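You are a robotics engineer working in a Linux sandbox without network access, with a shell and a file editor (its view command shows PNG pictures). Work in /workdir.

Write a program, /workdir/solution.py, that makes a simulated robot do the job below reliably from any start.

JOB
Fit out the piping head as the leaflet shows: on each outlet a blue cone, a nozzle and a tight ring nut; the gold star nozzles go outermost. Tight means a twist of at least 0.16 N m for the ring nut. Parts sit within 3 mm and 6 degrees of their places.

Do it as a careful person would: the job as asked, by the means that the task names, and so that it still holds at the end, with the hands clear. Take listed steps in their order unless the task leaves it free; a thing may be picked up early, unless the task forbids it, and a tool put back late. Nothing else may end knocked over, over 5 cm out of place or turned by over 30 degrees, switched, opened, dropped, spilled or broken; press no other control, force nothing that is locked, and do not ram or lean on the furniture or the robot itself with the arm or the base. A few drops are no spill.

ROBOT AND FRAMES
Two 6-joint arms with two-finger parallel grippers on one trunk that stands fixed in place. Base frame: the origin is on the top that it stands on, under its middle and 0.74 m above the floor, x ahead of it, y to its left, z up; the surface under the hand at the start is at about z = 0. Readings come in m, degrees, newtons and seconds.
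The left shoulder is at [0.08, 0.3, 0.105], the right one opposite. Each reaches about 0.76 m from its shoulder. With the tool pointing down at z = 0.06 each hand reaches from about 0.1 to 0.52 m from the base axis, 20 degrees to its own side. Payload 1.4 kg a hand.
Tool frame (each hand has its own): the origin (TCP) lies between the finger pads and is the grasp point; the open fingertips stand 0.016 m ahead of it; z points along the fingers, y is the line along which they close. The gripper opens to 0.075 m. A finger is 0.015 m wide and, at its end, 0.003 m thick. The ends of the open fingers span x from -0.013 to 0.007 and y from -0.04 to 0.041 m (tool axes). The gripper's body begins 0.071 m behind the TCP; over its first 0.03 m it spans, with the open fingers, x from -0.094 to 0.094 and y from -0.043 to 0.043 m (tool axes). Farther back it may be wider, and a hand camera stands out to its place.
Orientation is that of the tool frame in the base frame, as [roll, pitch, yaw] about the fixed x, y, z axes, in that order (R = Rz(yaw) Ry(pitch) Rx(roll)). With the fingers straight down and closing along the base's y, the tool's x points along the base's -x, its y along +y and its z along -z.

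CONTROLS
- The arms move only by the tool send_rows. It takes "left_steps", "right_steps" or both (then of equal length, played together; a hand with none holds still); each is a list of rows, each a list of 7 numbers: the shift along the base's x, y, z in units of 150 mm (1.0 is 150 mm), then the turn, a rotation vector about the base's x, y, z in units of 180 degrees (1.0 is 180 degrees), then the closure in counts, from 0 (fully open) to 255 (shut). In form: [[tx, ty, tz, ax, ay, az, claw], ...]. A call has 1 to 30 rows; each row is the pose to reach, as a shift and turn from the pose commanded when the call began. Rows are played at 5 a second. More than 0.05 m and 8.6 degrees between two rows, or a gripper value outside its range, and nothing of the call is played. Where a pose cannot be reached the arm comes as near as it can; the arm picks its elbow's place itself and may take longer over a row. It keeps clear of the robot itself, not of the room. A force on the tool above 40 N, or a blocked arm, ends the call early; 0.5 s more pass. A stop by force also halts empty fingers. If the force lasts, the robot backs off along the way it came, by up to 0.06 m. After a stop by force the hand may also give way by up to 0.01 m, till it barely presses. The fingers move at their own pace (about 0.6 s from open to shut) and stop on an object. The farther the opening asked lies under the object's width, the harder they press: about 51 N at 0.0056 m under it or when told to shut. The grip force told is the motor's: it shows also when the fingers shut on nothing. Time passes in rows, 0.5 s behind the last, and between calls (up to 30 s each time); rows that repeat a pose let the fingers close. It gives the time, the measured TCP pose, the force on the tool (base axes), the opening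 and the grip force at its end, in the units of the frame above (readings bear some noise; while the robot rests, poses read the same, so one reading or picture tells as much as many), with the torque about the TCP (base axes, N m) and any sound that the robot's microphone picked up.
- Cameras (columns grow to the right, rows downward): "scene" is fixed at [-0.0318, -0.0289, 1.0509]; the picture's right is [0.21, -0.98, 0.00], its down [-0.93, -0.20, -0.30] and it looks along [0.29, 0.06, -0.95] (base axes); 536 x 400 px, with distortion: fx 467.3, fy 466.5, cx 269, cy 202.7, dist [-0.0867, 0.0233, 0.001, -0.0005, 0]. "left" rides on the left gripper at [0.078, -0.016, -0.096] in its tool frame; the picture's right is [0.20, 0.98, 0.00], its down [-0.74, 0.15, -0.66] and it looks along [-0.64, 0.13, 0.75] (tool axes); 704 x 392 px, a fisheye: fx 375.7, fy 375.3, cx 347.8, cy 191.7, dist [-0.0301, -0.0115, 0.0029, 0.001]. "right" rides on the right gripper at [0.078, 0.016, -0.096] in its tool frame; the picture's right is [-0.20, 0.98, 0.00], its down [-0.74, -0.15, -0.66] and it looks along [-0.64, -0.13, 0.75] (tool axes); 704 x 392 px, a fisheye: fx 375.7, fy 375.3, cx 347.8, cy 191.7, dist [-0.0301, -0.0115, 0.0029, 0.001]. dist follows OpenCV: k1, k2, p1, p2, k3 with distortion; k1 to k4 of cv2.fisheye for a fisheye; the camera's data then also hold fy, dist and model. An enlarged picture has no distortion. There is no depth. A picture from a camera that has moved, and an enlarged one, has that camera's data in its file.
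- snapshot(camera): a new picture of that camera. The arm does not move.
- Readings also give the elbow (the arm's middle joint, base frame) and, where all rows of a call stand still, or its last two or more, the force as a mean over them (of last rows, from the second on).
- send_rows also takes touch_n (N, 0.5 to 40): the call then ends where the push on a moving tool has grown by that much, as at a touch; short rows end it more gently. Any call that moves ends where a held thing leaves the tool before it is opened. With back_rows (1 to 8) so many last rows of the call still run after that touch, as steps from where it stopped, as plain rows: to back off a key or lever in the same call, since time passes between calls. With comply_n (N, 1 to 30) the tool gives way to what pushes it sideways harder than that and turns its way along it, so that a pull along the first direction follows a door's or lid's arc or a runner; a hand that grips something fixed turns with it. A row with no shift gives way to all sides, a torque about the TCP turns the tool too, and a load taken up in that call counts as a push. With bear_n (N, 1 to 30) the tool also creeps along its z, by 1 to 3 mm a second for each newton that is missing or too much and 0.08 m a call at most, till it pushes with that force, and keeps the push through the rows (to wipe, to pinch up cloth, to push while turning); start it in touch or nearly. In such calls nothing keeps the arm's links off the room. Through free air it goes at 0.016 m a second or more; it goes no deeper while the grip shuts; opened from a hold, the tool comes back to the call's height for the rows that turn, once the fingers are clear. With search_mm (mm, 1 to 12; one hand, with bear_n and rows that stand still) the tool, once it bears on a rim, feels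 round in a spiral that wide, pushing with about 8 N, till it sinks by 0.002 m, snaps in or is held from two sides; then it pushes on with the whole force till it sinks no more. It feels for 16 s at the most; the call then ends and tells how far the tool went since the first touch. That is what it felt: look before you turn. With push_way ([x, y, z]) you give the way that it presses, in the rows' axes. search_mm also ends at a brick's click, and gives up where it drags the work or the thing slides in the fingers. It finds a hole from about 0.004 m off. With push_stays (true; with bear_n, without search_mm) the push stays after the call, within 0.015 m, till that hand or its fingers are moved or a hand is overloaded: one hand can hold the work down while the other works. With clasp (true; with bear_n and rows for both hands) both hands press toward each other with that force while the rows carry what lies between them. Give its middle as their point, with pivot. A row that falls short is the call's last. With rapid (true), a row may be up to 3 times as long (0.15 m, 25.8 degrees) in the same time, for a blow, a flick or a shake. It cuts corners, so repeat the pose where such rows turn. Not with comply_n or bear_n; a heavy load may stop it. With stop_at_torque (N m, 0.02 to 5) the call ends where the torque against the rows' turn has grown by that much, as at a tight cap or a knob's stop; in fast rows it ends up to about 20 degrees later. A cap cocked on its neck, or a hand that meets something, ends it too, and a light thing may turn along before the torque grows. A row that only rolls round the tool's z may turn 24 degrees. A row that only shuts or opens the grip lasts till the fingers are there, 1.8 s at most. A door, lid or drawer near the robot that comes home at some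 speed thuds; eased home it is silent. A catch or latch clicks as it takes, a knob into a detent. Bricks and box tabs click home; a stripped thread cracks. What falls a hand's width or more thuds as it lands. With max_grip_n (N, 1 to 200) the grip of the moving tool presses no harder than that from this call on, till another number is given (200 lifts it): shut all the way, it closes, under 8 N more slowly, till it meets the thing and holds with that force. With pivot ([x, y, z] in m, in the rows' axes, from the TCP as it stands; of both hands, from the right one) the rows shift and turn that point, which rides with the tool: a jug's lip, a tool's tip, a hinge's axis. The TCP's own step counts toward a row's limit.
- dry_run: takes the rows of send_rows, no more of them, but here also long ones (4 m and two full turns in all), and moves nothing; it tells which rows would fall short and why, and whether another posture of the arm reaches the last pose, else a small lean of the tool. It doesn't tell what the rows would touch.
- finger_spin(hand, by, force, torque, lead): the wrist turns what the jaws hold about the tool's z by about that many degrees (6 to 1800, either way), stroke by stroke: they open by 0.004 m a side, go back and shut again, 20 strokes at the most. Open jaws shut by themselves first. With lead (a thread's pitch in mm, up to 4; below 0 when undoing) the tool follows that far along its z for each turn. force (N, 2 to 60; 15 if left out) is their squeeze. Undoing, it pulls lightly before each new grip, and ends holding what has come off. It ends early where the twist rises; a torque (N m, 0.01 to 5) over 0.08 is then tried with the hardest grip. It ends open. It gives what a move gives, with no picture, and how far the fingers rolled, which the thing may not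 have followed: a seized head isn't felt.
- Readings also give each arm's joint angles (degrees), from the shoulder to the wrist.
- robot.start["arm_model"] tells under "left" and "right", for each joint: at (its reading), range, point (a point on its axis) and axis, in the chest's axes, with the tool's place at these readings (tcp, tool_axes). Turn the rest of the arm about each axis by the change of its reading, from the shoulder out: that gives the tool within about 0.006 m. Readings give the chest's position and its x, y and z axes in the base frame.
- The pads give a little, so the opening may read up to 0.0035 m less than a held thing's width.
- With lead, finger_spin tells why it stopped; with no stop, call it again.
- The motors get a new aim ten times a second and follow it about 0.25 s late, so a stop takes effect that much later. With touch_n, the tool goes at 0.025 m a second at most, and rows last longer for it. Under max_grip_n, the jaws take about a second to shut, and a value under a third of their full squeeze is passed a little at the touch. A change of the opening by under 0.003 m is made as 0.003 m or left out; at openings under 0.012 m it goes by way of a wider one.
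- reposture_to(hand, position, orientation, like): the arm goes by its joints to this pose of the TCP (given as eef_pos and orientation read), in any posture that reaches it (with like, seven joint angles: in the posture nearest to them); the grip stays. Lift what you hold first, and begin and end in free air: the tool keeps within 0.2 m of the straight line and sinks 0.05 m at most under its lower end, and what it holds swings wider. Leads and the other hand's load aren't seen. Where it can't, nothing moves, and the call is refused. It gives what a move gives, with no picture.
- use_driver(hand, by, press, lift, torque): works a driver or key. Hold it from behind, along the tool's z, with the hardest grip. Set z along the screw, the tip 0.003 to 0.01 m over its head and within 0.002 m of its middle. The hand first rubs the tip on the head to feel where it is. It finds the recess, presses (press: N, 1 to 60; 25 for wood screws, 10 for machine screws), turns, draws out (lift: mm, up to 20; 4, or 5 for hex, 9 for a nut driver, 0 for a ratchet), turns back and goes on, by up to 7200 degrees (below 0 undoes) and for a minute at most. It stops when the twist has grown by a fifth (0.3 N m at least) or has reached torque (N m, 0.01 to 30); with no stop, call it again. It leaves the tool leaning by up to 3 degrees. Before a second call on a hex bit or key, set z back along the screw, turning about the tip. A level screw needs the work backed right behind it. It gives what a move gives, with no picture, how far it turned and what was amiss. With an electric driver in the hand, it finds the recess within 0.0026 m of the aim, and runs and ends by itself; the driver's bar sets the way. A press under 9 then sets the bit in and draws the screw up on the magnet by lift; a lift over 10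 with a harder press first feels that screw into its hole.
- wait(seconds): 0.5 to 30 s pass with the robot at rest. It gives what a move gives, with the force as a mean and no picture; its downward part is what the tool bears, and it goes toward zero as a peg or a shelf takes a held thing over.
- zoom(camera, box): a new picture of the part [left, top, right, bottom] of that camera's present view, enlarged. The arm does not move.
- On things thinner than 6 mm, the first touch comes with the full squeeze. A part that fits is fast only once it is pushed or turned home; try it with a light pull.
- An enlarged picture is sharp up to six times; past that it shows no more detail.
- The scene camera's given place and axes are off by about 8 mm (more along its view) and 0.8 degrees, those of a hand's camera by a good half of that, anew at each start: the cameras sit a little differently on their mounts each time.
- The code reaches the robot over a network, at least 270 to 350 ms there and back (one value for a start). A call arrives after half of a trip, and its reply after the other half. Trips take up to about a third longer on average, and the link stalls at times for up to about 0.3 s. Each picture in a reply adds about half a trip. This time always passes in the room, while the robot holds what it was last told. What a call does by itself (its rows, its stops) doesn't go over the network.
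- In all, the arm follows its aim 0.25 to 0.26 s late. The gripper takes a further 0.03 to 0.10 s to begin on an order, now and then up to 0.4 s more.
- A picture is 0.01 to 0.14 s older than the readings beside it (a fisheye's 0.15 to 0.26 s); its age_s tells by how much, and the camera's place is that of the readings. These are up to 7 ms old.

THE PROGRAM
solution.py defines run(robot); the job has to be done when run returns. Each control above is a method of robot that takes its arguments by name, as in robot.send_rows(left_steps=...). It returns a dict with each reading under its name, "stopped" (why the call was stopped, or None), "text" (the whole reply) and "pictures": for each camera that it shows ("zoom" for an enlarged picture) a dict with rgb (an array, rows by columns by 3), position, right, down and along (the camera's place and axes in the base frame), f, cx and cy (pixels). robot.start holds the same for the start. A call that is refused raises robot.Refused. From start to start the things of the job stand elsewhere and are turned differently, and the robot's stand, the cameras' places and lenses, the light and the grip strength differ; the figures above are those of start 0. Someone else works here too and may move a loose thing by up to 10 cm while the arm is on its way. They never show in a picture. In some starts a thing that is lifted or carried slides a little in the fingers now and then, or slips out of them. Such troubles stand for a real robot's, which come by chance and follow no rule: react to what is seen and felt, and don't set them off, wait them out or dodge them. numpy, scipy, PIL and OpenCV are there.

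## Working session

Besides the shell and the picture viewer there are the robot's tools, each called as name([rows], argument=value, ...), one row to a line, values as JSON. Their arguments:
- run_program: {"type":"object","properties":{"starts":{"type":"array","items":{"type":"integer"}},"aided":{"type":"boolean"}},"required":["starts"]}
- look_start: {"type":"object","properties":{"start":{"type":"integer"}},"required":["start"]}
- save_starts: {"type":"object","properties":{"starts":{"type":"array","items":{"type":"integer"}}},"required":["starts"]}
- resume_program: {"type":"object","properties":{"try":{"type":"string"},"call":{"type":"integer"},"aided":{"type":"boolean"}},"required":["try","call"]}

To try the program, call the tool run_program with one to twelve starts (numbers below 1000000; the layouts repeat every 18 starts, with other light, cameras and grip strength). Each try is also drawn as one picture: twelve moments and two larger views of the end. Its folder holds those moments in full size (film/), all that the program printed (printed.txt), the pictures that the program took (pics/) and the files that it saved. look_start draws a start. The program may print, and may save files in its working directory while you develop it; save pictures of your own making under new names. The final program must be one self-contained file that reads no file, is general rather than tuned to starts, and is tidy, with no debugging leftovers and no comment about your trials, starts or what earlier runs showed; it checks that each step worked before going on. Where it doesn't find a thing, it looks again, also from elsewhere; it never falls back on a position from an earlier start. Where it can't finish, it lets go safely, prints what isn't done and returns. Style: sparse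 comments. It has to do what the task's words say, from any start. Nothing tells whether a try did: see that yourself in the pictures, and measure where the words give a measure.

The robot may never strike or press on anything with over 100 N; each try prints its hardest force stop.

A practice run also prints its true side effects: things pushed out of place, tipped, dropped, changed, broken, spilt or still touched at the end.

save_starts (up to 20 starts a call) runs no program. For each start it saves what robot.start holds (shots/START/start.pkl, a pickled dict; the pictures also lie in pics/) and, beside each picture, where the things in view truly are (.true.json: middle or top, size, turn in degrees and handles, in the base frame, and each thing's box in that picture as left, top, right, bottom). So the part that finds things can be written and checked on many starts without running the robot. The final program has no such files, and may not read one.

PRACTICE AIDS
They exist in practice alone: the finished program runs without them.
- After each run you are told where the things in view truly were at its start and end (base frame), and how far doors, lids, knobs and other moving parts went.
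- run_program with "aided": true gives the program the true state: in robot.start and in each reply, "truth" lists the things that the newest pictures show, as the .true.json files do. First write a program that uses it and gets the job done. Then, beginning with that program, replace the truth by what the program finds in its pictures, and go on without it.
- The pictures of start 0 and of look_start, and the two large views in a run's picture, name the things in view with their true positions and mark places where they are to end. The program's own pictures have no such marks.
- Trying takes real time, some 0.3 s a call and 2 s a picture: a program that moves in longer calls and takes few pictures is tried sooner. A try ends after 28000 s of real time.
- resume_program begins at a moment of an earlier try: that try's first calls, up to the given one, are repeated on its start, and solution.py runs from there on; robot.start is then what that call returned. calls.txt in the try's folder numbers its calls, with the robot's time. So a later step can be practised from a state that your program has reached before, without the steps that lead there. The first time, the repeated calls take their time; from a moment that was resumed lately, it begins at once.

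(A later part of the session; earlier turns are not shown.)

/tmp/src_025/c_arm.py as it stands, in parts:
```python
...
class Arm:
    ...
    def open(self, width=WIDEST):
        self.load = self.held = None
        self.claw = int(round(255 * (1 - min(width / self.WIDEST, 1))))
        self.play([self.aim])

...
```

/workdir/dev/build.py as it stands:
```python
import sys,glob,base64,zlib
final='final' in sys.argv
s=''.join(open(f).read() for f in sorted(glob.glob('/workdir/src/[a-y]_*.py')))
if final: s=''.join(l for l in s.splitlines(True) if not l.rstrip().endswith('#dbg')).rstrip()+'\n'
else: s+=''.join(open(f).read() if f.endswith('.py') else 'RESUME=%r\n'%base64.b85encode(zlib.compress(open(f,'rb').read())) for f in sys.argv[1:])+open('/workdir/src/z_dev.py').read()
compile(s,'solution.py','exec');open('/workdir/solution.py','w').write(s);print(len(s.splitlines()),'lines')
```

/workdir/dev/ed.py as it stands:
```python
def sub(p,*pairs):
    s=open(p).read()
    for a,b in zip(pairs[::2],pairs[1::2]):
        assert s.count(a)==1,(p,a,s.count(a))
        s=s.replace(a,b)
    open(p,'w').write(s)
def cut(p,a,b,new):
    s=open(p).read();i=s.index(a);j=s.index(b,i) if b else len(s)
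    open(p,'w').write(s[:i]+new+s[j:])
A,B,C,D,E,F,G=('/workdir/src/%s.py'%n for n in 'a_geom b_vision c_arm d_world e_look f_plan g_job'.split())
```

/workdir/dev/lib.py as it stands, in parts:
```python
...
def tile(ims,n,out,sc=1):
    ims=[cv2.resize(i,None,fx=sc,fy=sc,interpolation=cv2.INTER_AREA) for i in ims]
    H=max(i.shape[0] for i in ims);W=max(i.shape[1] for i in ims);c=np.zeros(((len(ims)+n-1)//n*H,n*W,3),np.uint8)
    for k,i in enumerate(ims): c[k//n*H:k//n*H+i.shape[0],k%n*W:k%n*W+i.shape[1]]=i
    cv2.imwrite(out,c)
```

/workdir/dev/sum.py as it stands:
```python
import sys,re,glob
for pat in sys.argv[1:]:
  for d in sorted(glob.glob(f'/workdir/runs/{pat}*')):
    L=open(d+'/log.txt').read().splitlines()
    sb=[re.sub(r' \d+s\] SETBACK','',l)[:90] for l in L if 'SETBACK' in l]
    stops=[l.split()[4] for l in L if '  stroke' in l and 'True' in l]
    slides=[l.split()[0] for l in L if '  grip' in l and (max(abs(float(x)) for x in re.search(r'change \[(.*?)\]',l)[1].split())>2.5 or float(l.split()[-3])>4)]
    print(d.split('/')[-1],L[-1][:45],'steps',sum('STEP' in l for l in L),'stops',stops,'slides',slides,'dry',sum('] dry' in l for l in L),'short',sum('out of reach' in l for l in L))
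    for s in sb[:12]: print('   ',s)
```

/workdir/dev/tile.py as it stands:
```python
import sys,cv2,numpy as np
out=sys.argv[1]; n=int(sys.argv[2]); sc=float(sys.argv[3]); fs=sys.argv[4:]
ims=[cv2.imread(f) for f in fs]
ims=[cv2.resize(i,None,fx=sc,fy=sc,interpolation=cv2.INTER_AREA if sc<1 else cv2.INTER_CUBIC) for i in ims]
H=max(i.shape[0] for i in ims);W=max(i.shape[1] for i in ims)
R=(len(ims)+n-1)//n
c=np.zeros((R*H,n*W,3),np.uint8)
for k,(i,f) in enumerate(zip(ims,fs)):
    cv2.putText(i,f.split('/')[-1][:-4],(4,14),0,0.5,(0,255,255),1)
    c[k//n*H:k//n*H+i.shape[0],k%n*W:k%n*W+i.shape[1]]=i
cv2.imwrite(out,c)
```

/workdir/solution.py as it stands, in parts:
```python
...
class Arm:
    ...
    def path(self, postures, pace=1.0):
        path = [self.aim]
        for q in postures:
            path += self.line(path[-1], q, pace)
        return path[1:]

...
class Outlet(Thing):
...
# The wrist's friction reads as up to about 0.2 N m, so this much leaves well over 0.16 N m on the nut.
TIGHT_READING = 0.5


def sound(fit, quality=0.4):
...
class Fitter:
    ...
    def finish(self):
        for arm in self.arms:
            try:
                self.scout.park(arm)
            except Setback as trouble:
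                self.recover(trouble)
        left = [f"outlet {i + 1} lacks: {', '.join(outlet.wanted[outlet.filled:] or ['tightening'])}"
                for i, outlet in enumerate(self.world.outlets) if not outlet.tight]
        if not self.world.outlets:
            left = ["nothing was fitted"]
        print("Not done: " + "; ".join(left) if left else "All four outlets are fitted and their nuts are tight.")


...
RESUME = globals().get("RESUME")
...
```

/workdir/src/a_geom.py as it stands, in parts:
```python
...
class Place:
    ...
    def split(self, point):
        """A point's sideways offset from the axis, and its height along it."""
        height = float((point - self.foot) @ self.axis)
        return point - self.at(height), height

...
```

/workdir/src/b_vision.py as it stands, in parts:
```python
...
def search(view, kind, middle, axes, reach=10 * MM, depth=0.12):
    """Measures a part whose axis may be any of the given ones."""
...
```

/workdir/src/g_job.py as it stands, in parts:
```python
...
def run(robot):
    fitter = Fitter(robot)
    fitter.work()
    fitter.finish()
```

run_program(starts=[112,130,148,166,96,161,80,83,86,123,55,79])

```text
start 112: the program ran to its end; ended at 1579 s after 896 calls; force stops 0; side effects: none; picture: runs/026_start112/film.png
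truly, at the start (base frame, m): piping head middle [0.226, 0.101, 0.036], turned -90.0 degrees; blue cone middle [0.115, 0.358, 0.013], turned -150.0 degrees; star nozzle middle [0.367, 0.048, 0.035], turned -178.0 degrees; blue cone middle [0.102, 0.419, 0.013], turned 33.0 degrees; plain nozzle middle [0.393, -0.084, 0.035], turned -28.0 degrees; blue cone middle [0.153, 0.025, 0.027], turned 15.0 degrees; plain nozzle middle [0.398, 0.287, 0.035], turned -9.0 degrees; blue cone middle [0.251, -0.206, 0.027], turned -108.0 degrees; star nozzle middle [0.425, 0.235, 0.035], turned 124.0 degrees; ring nut middle [0.369, 0.384, 0.021], turned -80.0 degrees; ring nut middle [0.349, 0.178, 0.021], turned 39.0 degrees; ring nut middle [0.315, 0.013, 0.021], turned -3.0 degrees; ring nut middle [0.343, -0.3, 0.017], turned -33.0 degrees; nozzle board middle [0.301, 0.101, 0.011], turned -90.0 degrees; piping head leaflet middle [0.565, 0.08, 0.133], turned -90.0 degrees
truly, at the end (base frame, m): piping head middle [0.226, 0.101, 0.036], turned -90.0 degrees; star nozzle middle [0.227, -0.005, 0.086], turned 136.0 degrees; plain nozzle middle [0.227, 0.066, 0.086], turned 13.0 degrees; ring nut middle [0.226, 0.206, 0.06], turned -129.0 degrees; ring nut middle [0.226, 0.066, 0.06], turned 12.0 degrees; ring nut middle [0.226, -0.004, 0.06], turned 91.0 degrees
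All four outlets are fitted and their nuts are tight.

start 130: the program ran to its end; ended at 1552 s after 920 calls; force stops 0; side effects: none; picture: runs/026_start130/film.png
truly, at the start (base frame, m): piping head middle [0.226, 0.101, 0.036], turned -90.0 degrees; blue cone middle [0.115, 0.358, 0.013], turned -150.0 degrees; star nozzle middle [0.367, 0.048, 0.035], turned -178.0 degrees; blue cone middle [0.102, 0.419, 0.013], turned 33.0 degrees; plain nozzle middle [0.393, -0.084, 0.035], turned -28.0 degrees; blue cone middle [0.153, 0.025, 0.027], turned 15.0 degrees; plain nozzle middle [0.398, 0.287, 0.035], turned -9.0 degrees; blue cone middle [0.251, -0.206, 0.027], turned -108.0 degrees; star nozzle middle [0.425, 0.235, 0.035], turned 124.0 degrees; ring nut middle [0.369, 0.384, 0.021], turned -80.0 degrees; ring nut middle [0.349, 0.178, 0.021], turned 39.0 degrees; ring nut middle [0.315, 0.013, 0.021], turned -3.0 degrees; ring nut middle [0.343, -0.3, 0.017], turned -33.0 degrees; nozzle board middle [0.301, 0.101, 0.011], turned -90.0 degrees; piping head leaflet middle [0.565, 0.08, 0.133], turned -90.0 degrees
truly, at the end (base frame, m): piping head middle [0.225, 0.101, 0.036], turned -90.0 degrees; star nozzle middle [0.225, -0.004, 0.086], turned 143.0 degrees; plain nozzle middle [0.225, 0.066, 0.086], turned 13.0 degrees; ring nut middle [0.225, 0.206, 0.06], turned -100.0 degrees; ring nut middle [0.225, 0.066, 0.06], turned -9.0 degrees; ring nut middle [0.225, -0.004, 0.06], turned 39.0 degrees
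Setback: a nut is not where it was seen
All four outlets are fitted and their nuts are tight.

start 148: the program ran to its end; ended at 1639 s after 985 calls; force stops 0; side effects: none; picture: runs/026_start148/film.png
truly, at the start (base frame, m): piping head middle [0.226, 0.101, 0.036], turned -90.0 degrees; blue cone middle [0.115, 0.358, 0.013], turned -150.0 degrees; star nozzle middle [0.367, 0.048, 0.035], turned -178.0 degrees; blue cone middle [0.102, 0.419, 0.013], turned 33.0 degrees; plain nozzle middle [0.393, -0.084, 0.035], turned -28.0 degrees; blue cone middle [0.153, 0.025, 0.027], turned 15.0 degrees; plain nozzle middle [0.398, 0.287, 0.035], turned -9.0 degrees; blue cone middle [0.251, -0.206, 0.027], turned -108.0 degrees; star nozzle middle [0.425, 0.235, 0.035], turned 124.0 degrees; ring nut middle [0.369, 0.384, 0.021], turned -80.0 degrees; ring nut middle [0.349, 0.178, 0.021], turned 39.0 degrees; ring nut middle [0.315, 0.013, 0.021], turned -3.0 degrees; ring nut middle [0.343, -0.3, 0.017], turned -33.0 degrees; nozzle board middle [0.301, 0.101, 0.011], turned -90.0 degrees; piping head leaflet middle [0.565, 0.08, 0.133], turned -90.0 degrees
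truly, at the end (base frame, m): piping head middle [0.226, 0.101, 0.036], turned -90.0 degrees; star nozzle middle [0.225, -0.004, 0.086], turned 150.0 degrees; plain nozzle middle [0.225, 0.136, 0.086], turned -55.0 degrees; star nozzle middle [0.225, 0.205, 0.086], turned 101.0 degrees; ring nut middle [0.225, 0.206, 0.06], turned -135.0 degrees; ring nut middle [0.226, -0.004, 0.06], turned 82.0 degrees
Setback: a star is not where it was seen
All four outlets are fitted and their nuts are tight.

start 166: the program ran to its end; ended at 1612 s after 941 calls; force stops 0; side effects: none; picture: runs/026_start166/film.png
truly, at the start (base frame, m): piping head middle [0.226, 0.101, 0.036], turned -90.0 degrees; blue cone middle [0.115, 0.358, 0.013], turned -150.0 degrees; star nozzle middle [0.367, 0.048, 0.035], turned -178.0 degrees; blue cone middle [0.102, 0.419, 0.013], turned 33.0 degrees; plain nozzle middle [0.393, -0.084, 0.035], turned -28.0 degrees; blue cone middle [0.153, 0.025, 0.027], turned 15.0 degrees; plain nozzle middle [0.398, 0.287, 0.035], turned -9.0 degrees; blue cone middle [0.251, -0.206, 0.027], turned -108.0 degrees; star nozzle middle [0.425, 0.235, 0.035], turned 124.0 degrees; ring nut middle [0.369, 0.384, 0.021], turned -80.0 degrees; ring nut middle [0.349, 0.178, 0.021], turned 39.0 degrees; ring nut middle [0.315, 0.013, 0.021], turned -3.0 degrees; ring nut middle [0.343, -0.3, 0.017], turned -33.0 degrees; nozzle board middle [0.301, 0.101, 0.011], turned -90.0 degrees; piping head leaflet middle [0.565, 0.08, 0.133], turned -90.0 degrees
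truly, at the end (base frame, m): piping head middle [0.226, 0.101, 0.036], turned -90.0 degrees; star nozzle middle [0.226, -0.003, 0.086], turned 137.0 degrees; plain nozzle middle [0.226, 0.067, 0.086], turned 18.0 degrees; plain nozzle middle [0.226, 0.137, 0.086], turned -51.0 degrees; ring nut middle [0.226, 0.206, 0.06], turned -127.0 degrees; ring nut middle [0.226, 0.136, 0.06], turned 13.0 degrees; ring nut middle [0.226, 0.066, 0.06], turned -10.0 degrees; ring nut middle [0.226, -0.004, 0.06], turned 102.0 degrees
All four outlets are fitted and their nuts are tight.

start 96: the program ran to its end; ended at 1360 s after 803 calls; force stops 0; side effects: none; picture: runs/026_start96/film.png
truly, at the start (base frame, m): piping head middle [0.172, 0.011, 0.034], turned 103.0 degrees; blue cone middle [0.269, 0.296, 0.027], turned -16.0 degrees; star nozzle middle [0.333, 0.031, 0.035], turned -173.0 degrees; blue cone middle [0.14, 0.21, 0.013], turned -116.0 degrees; plain nozzle middle [0.482, 0.066, 0.035], turned 149.0 degrees; blue cone middle [0.299, -0.091, 0.027], turned 146.0 degrees; plain nozzle middle [0.479, 0.009, 0.035], turned 40.0 degrees; blue cone middle [0.286, -0.149, 0.027], turned -177.0 degrees; star nozzle middle [0.325, 0.155, 0.035], turned -107.0 degrees; ring nut middle [0.334, 0.354, 0.021], turned -148.0 degrees; ring nut middle [0.39, 0.09, 0.021], turned 105.0 degrees; ring nut middle [0.417, -0.09, 0.021], turned 147.0 degrees; ring nut middle [0.417, -0.306, 0.021], turned 11.0 degrees; nozzle board middle [0.335, -0.007, 0.011], turned -91.0 degrees; piping head leaflet middle [0.615, 0.03, 0.133], turned -90.0 degrees
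truly, at the end (base frame, m): piping head middle [0.17, 0.01, 0.034], turned 102.0 degrees; star nozzle middle [0.185, -0.092, 0.086], turned 165.0 degrees; plain nozzle middle [0.17, -0.024, 0.084], turned 56.0 degrees; plain nozzle middle [0.155, 0.044, 0.082], turned 127.0 degrees; star nozzle middle [0.14, 0.113, 0.08], turned -121.0 degrees; ring nut middle [0.144, 0.113, 0.055], turned 133.0 degrees; ring nut middle [0.159, 0.044, 0.057], turned 73.0 degrees; ring nut middle [0.174, -0.024, 0.059], turned -169.0 degrees; ring nut middle [0.189, -0.092, 0.061], turned 96.0 degrees
All four outlets are fitted and their nuts are tight.

start 161: the program ran to its end; ended at 1702 s after 1103 calls; force stops 0; side effects: none; picture: runs/026_start161/film.png
truly, at the start (base frame, m): piping head middle [0.184, -0.202, 0.035], turned -91.0 degrees; blue cone middle [0.21, 0.168, 0.027], turned -150.0 degrees; star nozzle middle [0.388, 0.113, 0.035], turned 93.0 degrees; blue cone middle [0.223, 0.279, 0.027], turned -33.0 degrees; plain nozzle middle [0.475, -0.24, 0.035], turned 92.0 degrees; blue cone middle [0.274, -0.134, 0.027], turned -111.0 degrees; plain nozzle middle [0.462, 0.082, 0.035], turned 93.0 degrees; blue cone middle [0.304, -0.271, 0.027], turned 114.0 degrees; star nozzle middle [0.336, -0.071, 0.035], turned -176.0 degrees; ring nut middle [0.343, 0.295, 0.021], turned 111.0 degrees; ring nut middle [0.33, 0.027, 0.021], turned 15.0 degrees; ring nut middle [0.465, -0.13, 0.021], turned -99.0 degrees; ring nut middle [0.411, -0.359, 0.021], turned -55.0 degrees; nozzle board middle [0.343, -0.066, 0.011], turned -90.0 degrees; piping head leaflet middle [0.616, -0.002, 0.133], turned -90.0 degrees
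truly, at the end (base frame, m): piping head middle [0.178, -0.202, 0.033], turned -90.0 degrees; star nozzle middle [0.166, -0.097, 0.081], turned -26.0 degrees; plain nozzle middle [0.165, -0.237, 0.081], turned 76.0 degrees; plain nozzle middle [0.166, -0.167, 0.081], turned 0.0 degrees; blue cone middle [0.17, -0.308, 0.061], turned 61.0 degrees; star nozzle middle [0.165, -0.307, 0.081], turned 107.0 degrees; ring nut middle [0.172, -0.167, 0.056], turned -23.0 degrees; ring nut middle [0.173, -0.097, 0.056], turned -22.0 degrees; ring nut middle [0.172, -0.237, 0.056], turned -41.0 degrees; ring nut middle [0.172, -0.307, 0.056], turned 26.0 degrees
Setback: a cone is not where it was seen
All four outlets are fitted and their nuts are tight.

start 80: the program ran to its end; ended at 1509 s after 879 calls; force stops 0; side effects: none; picture: runs/026_start80/film.png
truly, at the start (base frame, m): piping head middle [0.254, -0.013, 0.036], turned -88.0 degrees; blue cone middle [0.287, 0.288, 0.027], turned -164.0 degrees; star nozzle middle [0.357, 0.055, 0.035], turned 14.0 degrees; blue cone middle [0.171, -0.123, 0.015], turned 138.0 degrees; plain nozzle middle [0.394, -0.187, 0.035], turned -16.0 degrees; blue cone middle [0.272, -0.227, 0.027], turned -88.0 degrees; plain nozzle middle [0.466, 0.074, 0.035], turned 165.0 degrees; blue cone middle [0.13, -0.125, 0.014], turned 151.0 degrees; star nozzle middle [0.478, -0.034, 0.035], turned 177.0 degrees; ring nut middle [0.367, 0.369, 0.021], turned 118.0 degrees; ring nut middle [0.322, 0.205, 0.021], turned 173.0 degrees; ring nut middle [0.37, -0.056, 0.021], turned -50.0 degrees; ring nut middle [0.402, -0.287, 0.021], turned -13.0 degrees; nozzle board middle [0.329, -0.01, 0.011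], turned -88.0 degrees; piping head leaflet middle [0.61, -0.009, 0.133], turned -89.0 degrees
truly, at the end (base frame, m): piping head middle [0.254, -0.012, 0.036], turned -88.0 degrees; star nozzle middle [0.25, 0.092, 0.086], turned 6.0 degrees; plain nozzle middle [0.256, -0.047, 0.086], turned 14.0 degrees; plain nozzle middle [0.253, 0.023, 0.086], turned -29.0 degrees; star nozzle middle [0.259, -0.117, 0.086], turned 177.0 degrees; ring nut middle [0.25, 0.093, 0.06], turned 44.0 degrees; ring nut middle [0.253, 0.023, 0.06], turned 129.0 degrees; ring nut middle [0.255, -0.047, 0.06], turned -76.0 degrees; ring nut middle [0.258, -0.117, 0.06], turned 56.0 degrees
Setback: a star is not where it was seen
Setback: a plain is not where it was seen
Setback: a plain lies otherwise than it seemed
All four outlets are fitted and their nuts are tight.

start 83: the program ran to its end; ended at 1465 s after 855 calls; force stops 0; side effects: none; picture: runs/026_start83/film.png
truly, at the start (base frame, m): piping head middle [0.26, -0.02, 0.036], turned -90.0 degrees; blue cone middle [0.154, 0.314, 0.013], turned 29.0 degrees; star nozzle middle [0.468, 0.148, 0.035], turned -107.0 degrees; plain nozzle middle [0.337, -0.086, 0.035], turned 13.0 degrees; blue cone middle [0.271, -0.347, 0.027], turned -68.0 degrees; plain nozzle middle [0.389, -0.026, 0.035], turned 36.0 degrees; blue cone middle [0.187, -0.053, 0.027], turned 166.0 degrees; star nozzle middle [0.451, 0.076, 0.035], turned 90.0 degrees; ring nut middle [0.311, 0.329, 0.021], turned -163.0 degrees; ring nut middle [0.47, -0.068, 0.021], turned 88.0 degrees; ring nut middle [0.472, -0.229, 0.021], turned 150.0 degrees; ring nut middle [0.349, -0.379, 0.021], turned -49.0 degrees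; nozzle board middle [0.335, -0.02, 0.011], turned -90.0 degrees; piping head leaflet middle [0.615, -0.02, 0.133], turned -90.0 degrees
truly, at the end (base frame, m): piping head middle [0.26, -0.019, 0.036], turned -90.0 degrees; plain nozzle middle [0.261, -0.054, 0.086], turned 24.0 degrees; plain nozzle middle [0.26, 0.016, 0.086], turned 47.0 degrees; star nozzle middle [0.259, -0.125, 0.086], turned 57.0 degrees; ring nut middle [0.26, 0.086, 0.06], turned 99.0 degrees; ring nut middle [0.26, 0.016, 0.06], turned 130.0 degrees; ring nut middle [0.26, -0.054, 0.06], turned 171.0 degrees; ring nut middle [0.26, -0.124, 0.06], turned -27.0 degrees
All four outlets are fitted and their nuts are tight.

start 86: the program ran to its end; ended at 1410 s after 834 calls; force stops 0; side effects: none; picture: runs/026_start86/film.png
truly, at the start (base frame, m): piping head middle [0.21, -0.02, 0.036], turned -90.0 degrees; blue cone middle [0.185, 0.262, 0.027], turned -111.0 degrees; star nozzle middle [0.345, -0.142, 0.035], turned 172.0 degrees; blue cone middle [0.087, 0.072, 0.013], turned -103.0 degrees; plain nozzle middle [0.402, -0.014, 0.035], turned -41.0 degrees; blue cone middle [0.2, -0.309, 0.027], turned 37.0 degrees; plain nozzle middle [0.38, 0.094, 0.035], turned 122.0 degrees; blue cone middle [0.111, -0.152, 0.015], turned 166.0 degrees; star nozzle middle [0.299, -0.203, 0.035], turned -35.0 degrees; ring nut middle [0.28, 0.286, 0.021], turned -139.0 degrees; ring nut middle [0.415, 0.172, 0.021], turned -154.0 degrees; ring nut middle [0.369, -0.24, 0.021], turned -111.0 degrees; ring nut middle [0.3, -0.402, 0.021], turned -159.0 degrees; piping head leaflet middle [0.56, -0.053, 0.133], turned -90.0 degrees; nozzle board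 middle [0.285, -0.02, 0.011], turned -90.0 degrees
truly, at the end (base frame, m): piping head middle [0.21, -0.02, 0.036], turned -90.0 degrees; star nozzle middle [0.21, 0.084, 0.086], turned -156.0 degrees; plain nozzle middle [0.209, -0.054, 0.086], turned -18.0 degrees; plain nozzle middle [0.21, 0.014, 0.086], turned 96.0 degrees; star nozzle middle [0.209, -0.126, 0.086], turned -7.0 degrees; ring nut middle [0.21, 0.085, 0.06], turned 150.0 degrees; ring nut middle [0.21, 0.015, 0.06], turned 148.0 degrees; ring nut middle [0.21, -0.055, 0.06], turned -31.0 degrees; ring nut middle [0.209, -0.125, 0.06], turned -40.0 degrees
Setback: a cone is not where it was seen
All four outlets are fitted and their nuts are tight.

start 123: the program ran to its end; ended at 1507 s after 887 calls; force stops 0; side effects: none; picture: runs/026_start123/film.png
truly, at the start (base frame, m): piping head middle [0.26, -0.02, 0.036], turned -90.0 degrees; star nozzle middle [0.481, -0.135, 0.035], turned -54.0 degrees; blue cone middle [0.144, 0.034, 0.013], turned -142.0 degrees; plain nozzle middle [0.475, -0.073, 0.035], turned 8.0 degrees; blue cone middle [0.262, -0.263, 0.027], turned -123.0 degrees; plain nozzle middle [0.414, -0.174, 0.035], turned 74.0 degrees; blue cone middle [0.138, -0.106, 0.013], turned -154.0 degrees; star nozzle middle [0.387, 0.073, 0.035], turned -55.0 degrees; ring nut middle [0.371, 0.317, 0.021], turned -177.0 degrees; ring nut middle [0.454, 0.015, 0.021], turned 17.0 degrees; ring nut middle [0.351, -0.174, 0.021], turned 147.0 degrees; ring nut middle [0.406, -0.327, 0.021], turned -86.0 degrees; nozzle board middle [0.335, -0.02, 0.011], turned -90.0 degrees; piping head leaflet middle [0.62, -0.04, 0.133], turned -91.0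 degrees
truly, at the end (base frame, m): piping head middle [0.26, -0.02, 0.036], turned -90.0 degrees; star nozzle middle [0.261, -0.124, 0.086], turned -26.0 degrees; plain nozzle middle [0.261, 0.016, 0.086], turned 36.0 degrees; plain nozzle middle [0.261, -0.055, 0.086], turned 102.0 degrees; star nozzle middle [0.261, 0.085, 0.086], turned -75.0 degrees; ring nut middle [0.261, 0.085, 0.06], turned 114.0 degrees; ring nut middle [0.26, 0.015, 0.06], turned -18.0 degrees; ring nut middle [0.26, -0.055, 0.06], turned -156.0 degrees; ring nut middle [0.26, -0.125, 0.06], turned -21.0 degrees
All four outlets are fitted and their nuts are tight.

start 55: the program ran to its end; ended at 1413 s after 798 calls; force stops 0; side effects: none; picture: runs/026_start55/film.png
truly, at the start (base frame, m): piping head middle [0.216, -0.049, 0.036], turned -90.0 degrees; blue cone middle [0.238, 0.311, 0.027], turned -151.0 degrees; star nozzle middle [0.352, 0.012, 0.035], turned 24.0 degrees; blue cone middle [0.159, 0.169, 0.027], turned -127.0 degrees; plain nozzle middle [0.416, -0.107, 0.035], turned 54.0 degrees; blue cone middle [0.222, -0.292, 0.027], turned 56.0 degrees; plain nozzle middle [0.358, 0.146, 0.035], turned -4.0 degrees; blue cone middle [0.127, -0.175, 0.015], turned -16.0 degrees; star nozzle middle [0.417, -0.03, 0.035], turned 50.0 degrees; ring nut middle [0.396, 0.211, 0.021], turned 35.0 degrees; ring nut middle [0.416, 0.069, 0.021], turned 15.0 degrees; ring nut middle [0.32, -0.133, 0.021], turned -161.0 degrees; ring nut middle [0.273, -0.42, 0.021], turned 175.0 degrees; nozzle board middle [0.291, -0.049, 0.011], turned -90.0 degrees; piping head leaflet middle [0.567, 0.003, 0.133], turned -88.0 degrees
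truly, at the end (base frame, m): piping head middle [0.216, -0.048, 0.036], turned -90.0 degrees; star nozzle middle [0.215, 0.056, 0.086], turned 21.0 degrees; plain nozzle middle [0.215, -0.083, 0.086], turned 18.0 degrees; plain nozzle middle [0.215, -0.013, 0.086], turned -52.0 degrees; star nozzle middle [0.216, -0.153, 0.086], turned 36.0 degrees; ring nut middle [0.215, 0.057, 0.06], turned -43.0 degrees; ring nut middle [0.216, -0.013, 0.06], turned -15.0 degrees; ring nut middle [0.216, -0.083, 0.06], turned -173.0 degrees; ring nut middle [0.216, -0.153, 0.06], turned -86.0 degrees
All four outlets are fitted and their nuts are tight.

start 79: the program ran to its end; ended at 1345 s after 819 calls; force stops 0; side effects: none; picture: runs/026_start79/film.png
truly, at the start (base frame, m): piping head middle [0.172, -0.04, 0.035], turned -113.0 degrees; blue cone middle [0.221, 0.291, 0.027], turned 42.0 degrees; star nozzle middle [0.343, -0.155, 0.035], turned -144.0 degrees; blue cone middle [0.189, 0.223, 0.027], turned -55.0 degrees; plain nozzle middle [0.378, -0.212, 0.035], turned -11.0 degrees; blue cone middle [0.267, -0.244, 0.027], turned -90.0 degrees; plain nozzle middle [0.466, 0.17, 0.035], turned 47.0 degrees; blue cone middle [0.298, -0.317, 0.027], turned 134.0 degrees; star nozzle middle [0.33, 0.164, 0.035], turned 12.0 degrees; ring nut middle [0.396, 0.347, 0.021], turned 69.0 degrees; ring nut middle [0.469, 0.084, 0.021], turned -12.0 degrees; ring nut middle [0.352, 0.018, 0.021], turned 0.0 degrees; ring nut middle [0.444, -0.313, 0.021], turned -129.0 degrees; nozzle board middle [0.334, -0.029, 0.011], turned -90.0 degrees; piping head leaflet middle [0.613, -0.015, 0.133], turned -90.0 degrees
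truly, at the end (base frame, m): piping head middle [0.17, -0.039, 0.035], turned -113.0 degrees; star nozzle middle [0.124, -0.136, 0.08], turned -149.0 degrees; plain nozzle middle [0.151, -0.072, 0.082], turned 21.0 degrees; plain nozzle middle [0.178, -0.007, 0.085], turned -32.0 degrees; star nozzle middle [0.205, 0.057, 0.088], turned -8.0 degrees; ring nut middle [0.208, 0.057, 0.063], turned 16.0 degrees; ring nut middle [0.181, -0.007, 0.06], turned -75.0 degrees; ring nut middle [0.154, -0.072, 0.057], turned -50.0 degrees; ring nut middle [0.128, -0.136, 0.054], turned -84.0 degrees
All four outlets are fitted and their nuts are tight.
```

```bash
cd /workdir; python3 dev/sum.py 026
```

```text
026_start112 [896 1579s] real 3043.56 cpu 131.04 pics 140 steps 15 stops ['1081.95', '1079.64', '1080.65', '1115.19'] slides ['[302', '[465'] dry 42 short 0
026_start123 [887 1507s] real 3000.25 cpu 99.81 pics 134 steps 14 stops ['1072.94', '1083.59', '1084.78', '1097.98'] slides ['[241'] dry 0 short 0
026_start130 [920 1552s] real 2978.84 cpu 135.58 pics 143 steps 16 stops ['1071.29', '1077.13', '1078.05', '1086.54'] slides [] dry 23 short 1
    [801 a nut is not where it was seen
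026_start148 [985 1639s] real 3356.23 cpu 153.06 pics 150 steps 17 stops ['1081.28', '1079.54', '1090.33', '1082.55'] slides [] dry 43 short 0
    [357 a star is not where it was seen
026_start161 [1103 1702s] real 4786.52 cpu 85.16 pics 152 steps 13 stops ['1067.07', '1084.35', '1091.52', '1095.7'] slides ['[893'] dry 27 short 4
    [84 a cone is not where it was seen
026_start166 [941 1612s] real 3194.1 cpu 140.35 pics 148 steps 16 stops ['1094.75', '1083.25', '1083.22', '1084.54'] slides [] dry 18 short 0
026_start55 [798 1412s] real 2929.7 cpu 78.08 pics 124 steps 12 stops ['1081.29', '1077.27', '1095.17', '1091.95'] slides [] dry 0 short 0
026_start79 [819 1344s] real 3096.59 cpu 75.98 pics 124 steps 12 stops ['1080.53', '1066.8', '1072.97', '1093.85'] slides [] dry 0 short 0
026_start80 [879 1509s] real 3090.57 cpu 112.51 pics 136 steps 16 stops ['1111.96', '1081.46', '1083.85', '1075.48'] slides [] dry 0 short 0
    [312 a star is not where it was seen
    [371 a plain is not where it was seen
    [383 a plain lies otherwise than it seemed
026_start83 [855 1465s] real 3015.35 cpu 101.51 pics 134 steps 14 stops ['1091.74', '1077.32', '1105.2', '1073.5'] slides [] dry 0 short 0
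026_start86 [834 1410s] real 2844.85 cpu 93.65 pics 130 steps 14 stops ['1067.66', '1076.14', '1073.56', '1078.36'] slides ['[178', '[368', '[637'] dry 0 short 2
    [119 a cone is not where it was seen
026_start96 [803 1359s] real 2861.34 cpu 88.71 pics 128 steps 13 stops ['1075.11', '1088.04', '1073.04', '1079.39'] slides [] dry 0 short 0
```

View /workdir/runs/026_start112/film.png

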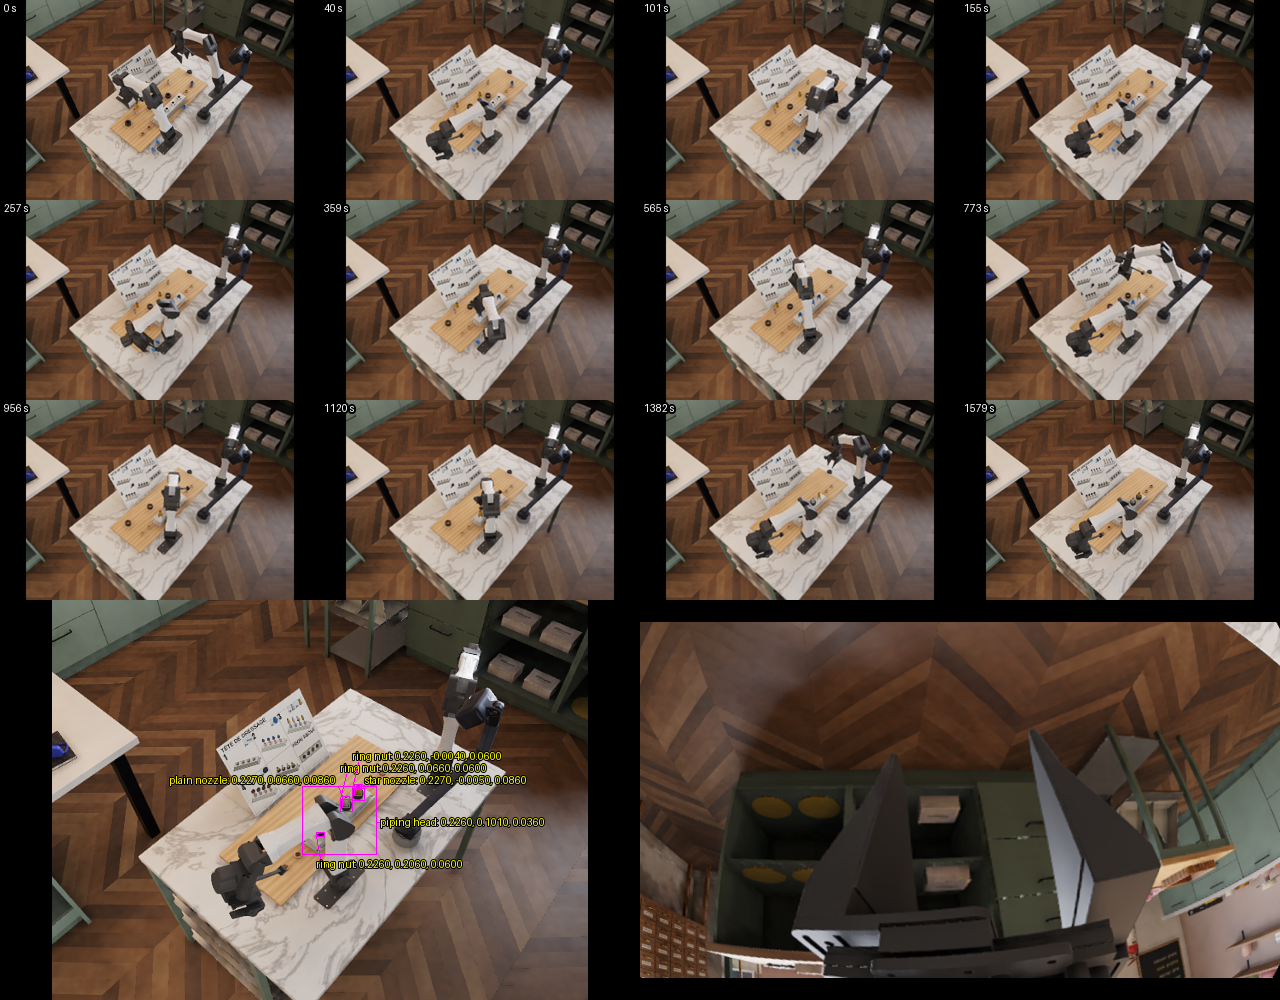

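```bash
cd /workdir && cat > dev/lastnuts.py <<'E'
import sys,glob,re,subprocess
out=[]
for d in sys.argv[1:]:
    L=open(f'/workdir/runs/{d}/log.txt').read().splitlines()
    calls=[int(l[1:].split()[0]) for i,l in enumerate(L) if '  twist' in l and '  twist' not in L[i+1] and float(l.split()[3])>.5]
    pics=sorted(glob.glob(f'/workdir/runs/{d}/d_*_nut.jpg'))
    print(d,[(l.split()[0],l.split()[3]) for i,l in enumerate(L) if '  twist' in l and '  twist' not in L[i+1]])
    for c in calls: out.append([p for p in pics if int(re.search(r'd_(\d+)',p)[1])<c][-1])
subprocess.run(['python3','/workdir/dev/tile.py','/tmp/t.png','4','0.4',*out])
E
python3 dev/lastnuts.py 026_start112 026_start130 026_start148 026_start166
```

```text
026_start112 [('[581', '0.82'), ('[687', '0.55'), ('[781', '0.65'), ('[887', '0.65')]
026_start130 [('[572', '0.61'), ('[679', '0.64'), ('[787', '0.65'), ('[911', '0.66')]
026_start148 [('[653', '0.58'), ('[769', '0.53'), ('[873', '0.52'), ('[977', '0.5')]
026_start166 [('[598', '0.65'), ('[705', '0.57'), ('[820', '0.53'), ('[932', '0.55')]
```

View /tmp/t.png

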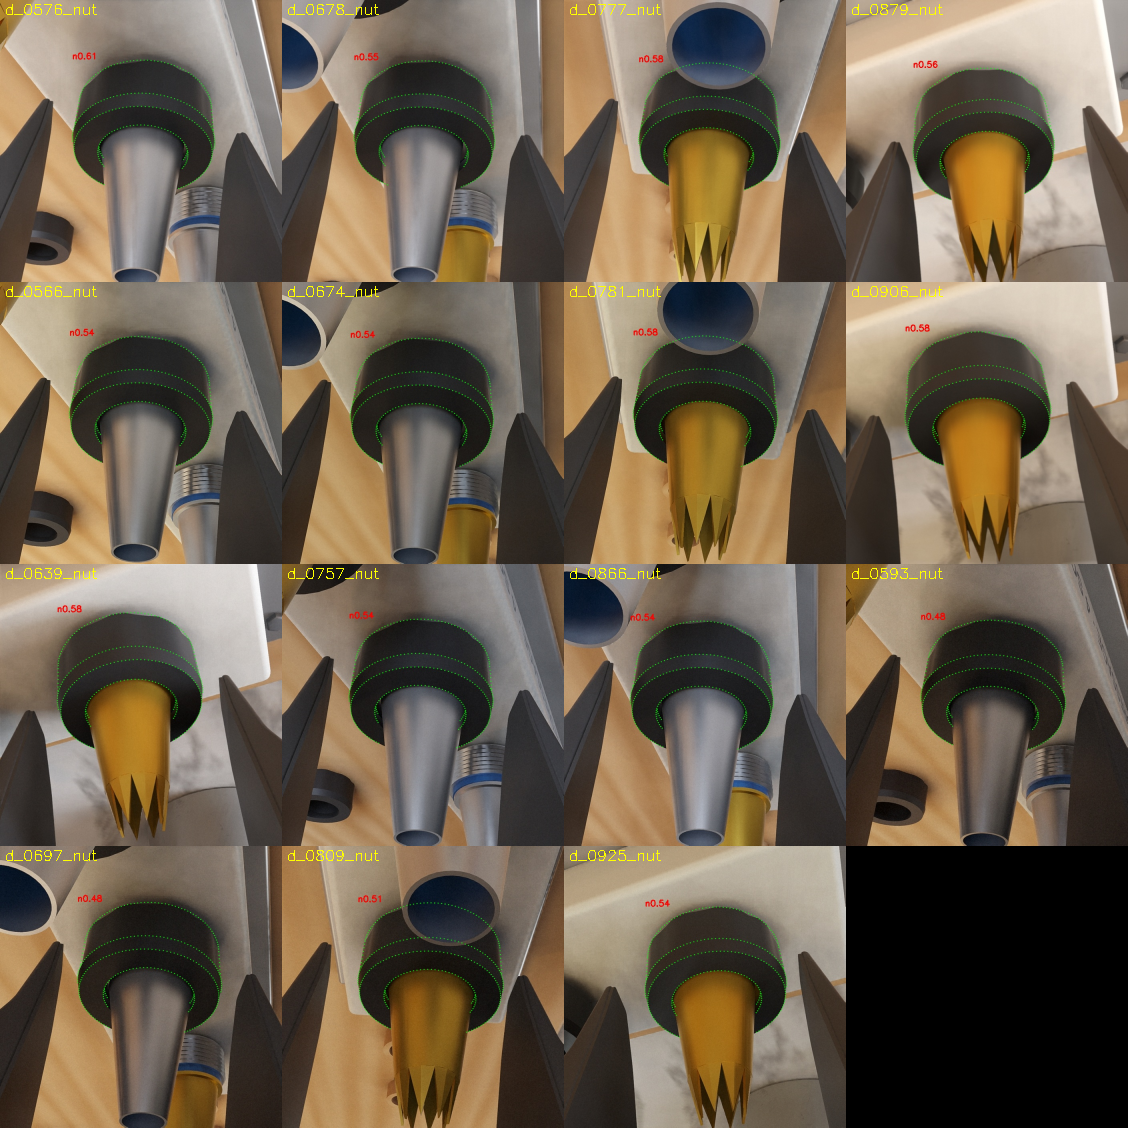

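```bash
cd /workdir && rm -rf /tmp/src_026 && cp -r src /tmp/src_026 && cat > dev/lint.py <<'E'
import ast,re,builtins,collections,symtable
s=open('/workdir/solution.py').read();t=ast.parse(s)
print('long',[i+1 for i,l in enumerate(s.splitlines()) if len(l)>120],'trailing',[i+1 for i,l in enumerate(s.splitlines()) if l!=l.rstrip()])
print('leftovers',re.findall(r'\b(?:dbg|trace|checkpoint|truth|pickle|imwrite|RESUME)\b|(?<![.\w])open\((?!self)|(?<![.\w])show\(',s))
top=symtable.symtable(s,'s','exec');G={x.get_name() for x in top.get_symbols() if x.is_assigned() or x.is_imported()}|set(dir(builtins))
def walk(tb):
    for x in tb.get_symbols():
        if x.is_global() and x.is_referenced() and x.get_name() not in G: print('undefined',tb.get_name(),x.get_name())
    for c in tb.get_children(): walk(c)
walk(top)
loads=collections.Counter([n.id for n in ast.walk(t) if isinstance(n,ast.Name) and isinstance(n.ctx,ast.Load)]+[n.attr for n in ast.walk(t) if isinstance(n,ast.Attribute) and isinstance(n.ctx,ast.Load)])
defs={n.name for n in ast.walk(t) if isinstance(n,(ast.FunctionDef,ast.ClassDef))}|(G-set(dir(builtins)))|{n.attr for n in ast.walk(t) if isinstance(n,ast.Attribute) and isinstance(n.ctx,ast.Store)}
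print('unused',[d for d in defs if not loads[d] and not d.startswith('__')])
for f in ast.walk(t):
    if isinstance(f,ast.FunctionDef):
        L={n.id for n in ast.walk(f) if isinstance(n,ast.Name) and isinstance(n.ctx,ast.Load)}
        S={n.id for n in ast.walk(f) if isinstance(n,ast.Name) and isinstance(n.ctx,ast.Store)}|{a.arg for a in f.args.args}
        if S-L-{'_','self'}: print('unused local',f.name,S-L-{'_','self'})
print('\n'.join(l.strip() for l in s.splitlines() if '#' in l))
print('blank runs',[m.start() for m in re.finditer(r'\n\n\n\n',s)], 'headers',[len(m[1]) for m in re.finditer(r'(\n+)# -----',s)])
E
python3 dev/build.py final && python3 dev/lint.py
```

```text
2049 lines
long [] trailing []
leftovers []
unused ['run']
# ---------------------------------------------------------------- geometry
# The height of each part's foot over its outlet's top, once it is home.
# ---------------------------------------------------------------- vision
# One unit of each of the five moves shifts the outline by about a millimetre.
# ---------------------------------------------------------------- arms
# Expected errors of: joint zeros, joint gains, wrist sag, stand, camera place and camera axes.
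# ---------------------------------------------------------------- what is where
# Each thing's bulk as cylinders: radius, bottom and top in mm.
# ---------------------------------------------------------------- looking round
# ---------------------------------------------------------------- choosing grasps
# At this lean the wrist is over the nut, and the backs of the fingers pass the next nozzle.
# Over the outlet's top: where a part's foot comes to rest, where it begins to go on, and where it is clear.
# The tilts at which a part can be let go on the board, each with the tilt at which it comes to rest.
# Ever bolder terms for a grasp: the margin kept to the robot's body, and how far short the ground may stop the hand.
# ---------------------------------------------------------------- the job
# The wrist's friction reads as up to about 0.2 N m, so this much leaves well over 0.16 N m on the nut.
blank runs [] headers [3, 3, 3, 2, 3, 3, 3]
```

```bash
cd /workdir && python3 - <<'E'
exec(open('dev/ed.py').read())
s=open(C).read().rstrip('\n')+'\n\n';open(C,'w').write(s)
sub(G,"TIGHT_READING = 0.5\n",'TIGHT_READING = 0.5\nNAMES = {"cone": "blue cone", "plain": "plain nozzle", "star": "star nozzle", "nut": "ring nut"}\n',
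"""        left = [f"outlet {i + 1} lacks: {', '.join(outlet.wanted[outlet.filled:] or ['tightening'])}"
                for i, outlet in enumerate(self.world.outlets) if not outlet.tight]
        if not self.world.outlets:
            left = ["nothing was fitted"]
""","""        left = [] if self.world.outlets else ["nothing was fitted"]
        for number, outlet in enumerate(self.world.outlets, 1):
            if not outlet.tight:
                lacking = ", ".join(NAMES[kind] for kind in outlet.wanted[outlet.filled:])
                left.append(f"outlet {number} from the left lacks: {lacking or 'tightening'}")
""")
E
python3 dev/build.py final && python3 dev/lint.py | grep -v '^#' && cp solution.py /tmp/sol_final1.py && python3 - <<'E'
import sys;sys.path.insert(0,'/workdir');sys.dont_write_bytecode=True
import solution as S,types
f=S.Fitter.__new__(S.Fitter);f.arms=[];f.world=types.SimpleNamespace(outlets=[]);f.finish()
f.world.outlets=[S.Outlet(n) for n in S.NOZZLES]
for o,n in zip(f.world.outlets,(0,2,3,3)): o.filled=n
o.tight=True;f.finish()
for o in f.world.outlets:o.tight=True
f.finish()
E
```

```text
2052 lines
long [] trailing []
leftovers []
unused ['run']
blank runs [] headers [3, 3, 3, 3, 3, 3, 3]
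Not done: nothing was fitted
Not done: outlet 1 from the left lacks: blue cone, star nozzle, ring nut; outlet 2 from the left lacks: ring nut; outlet 3 from the left lacks: tightening
All four outlets are fitted and their nuts are tight.
```

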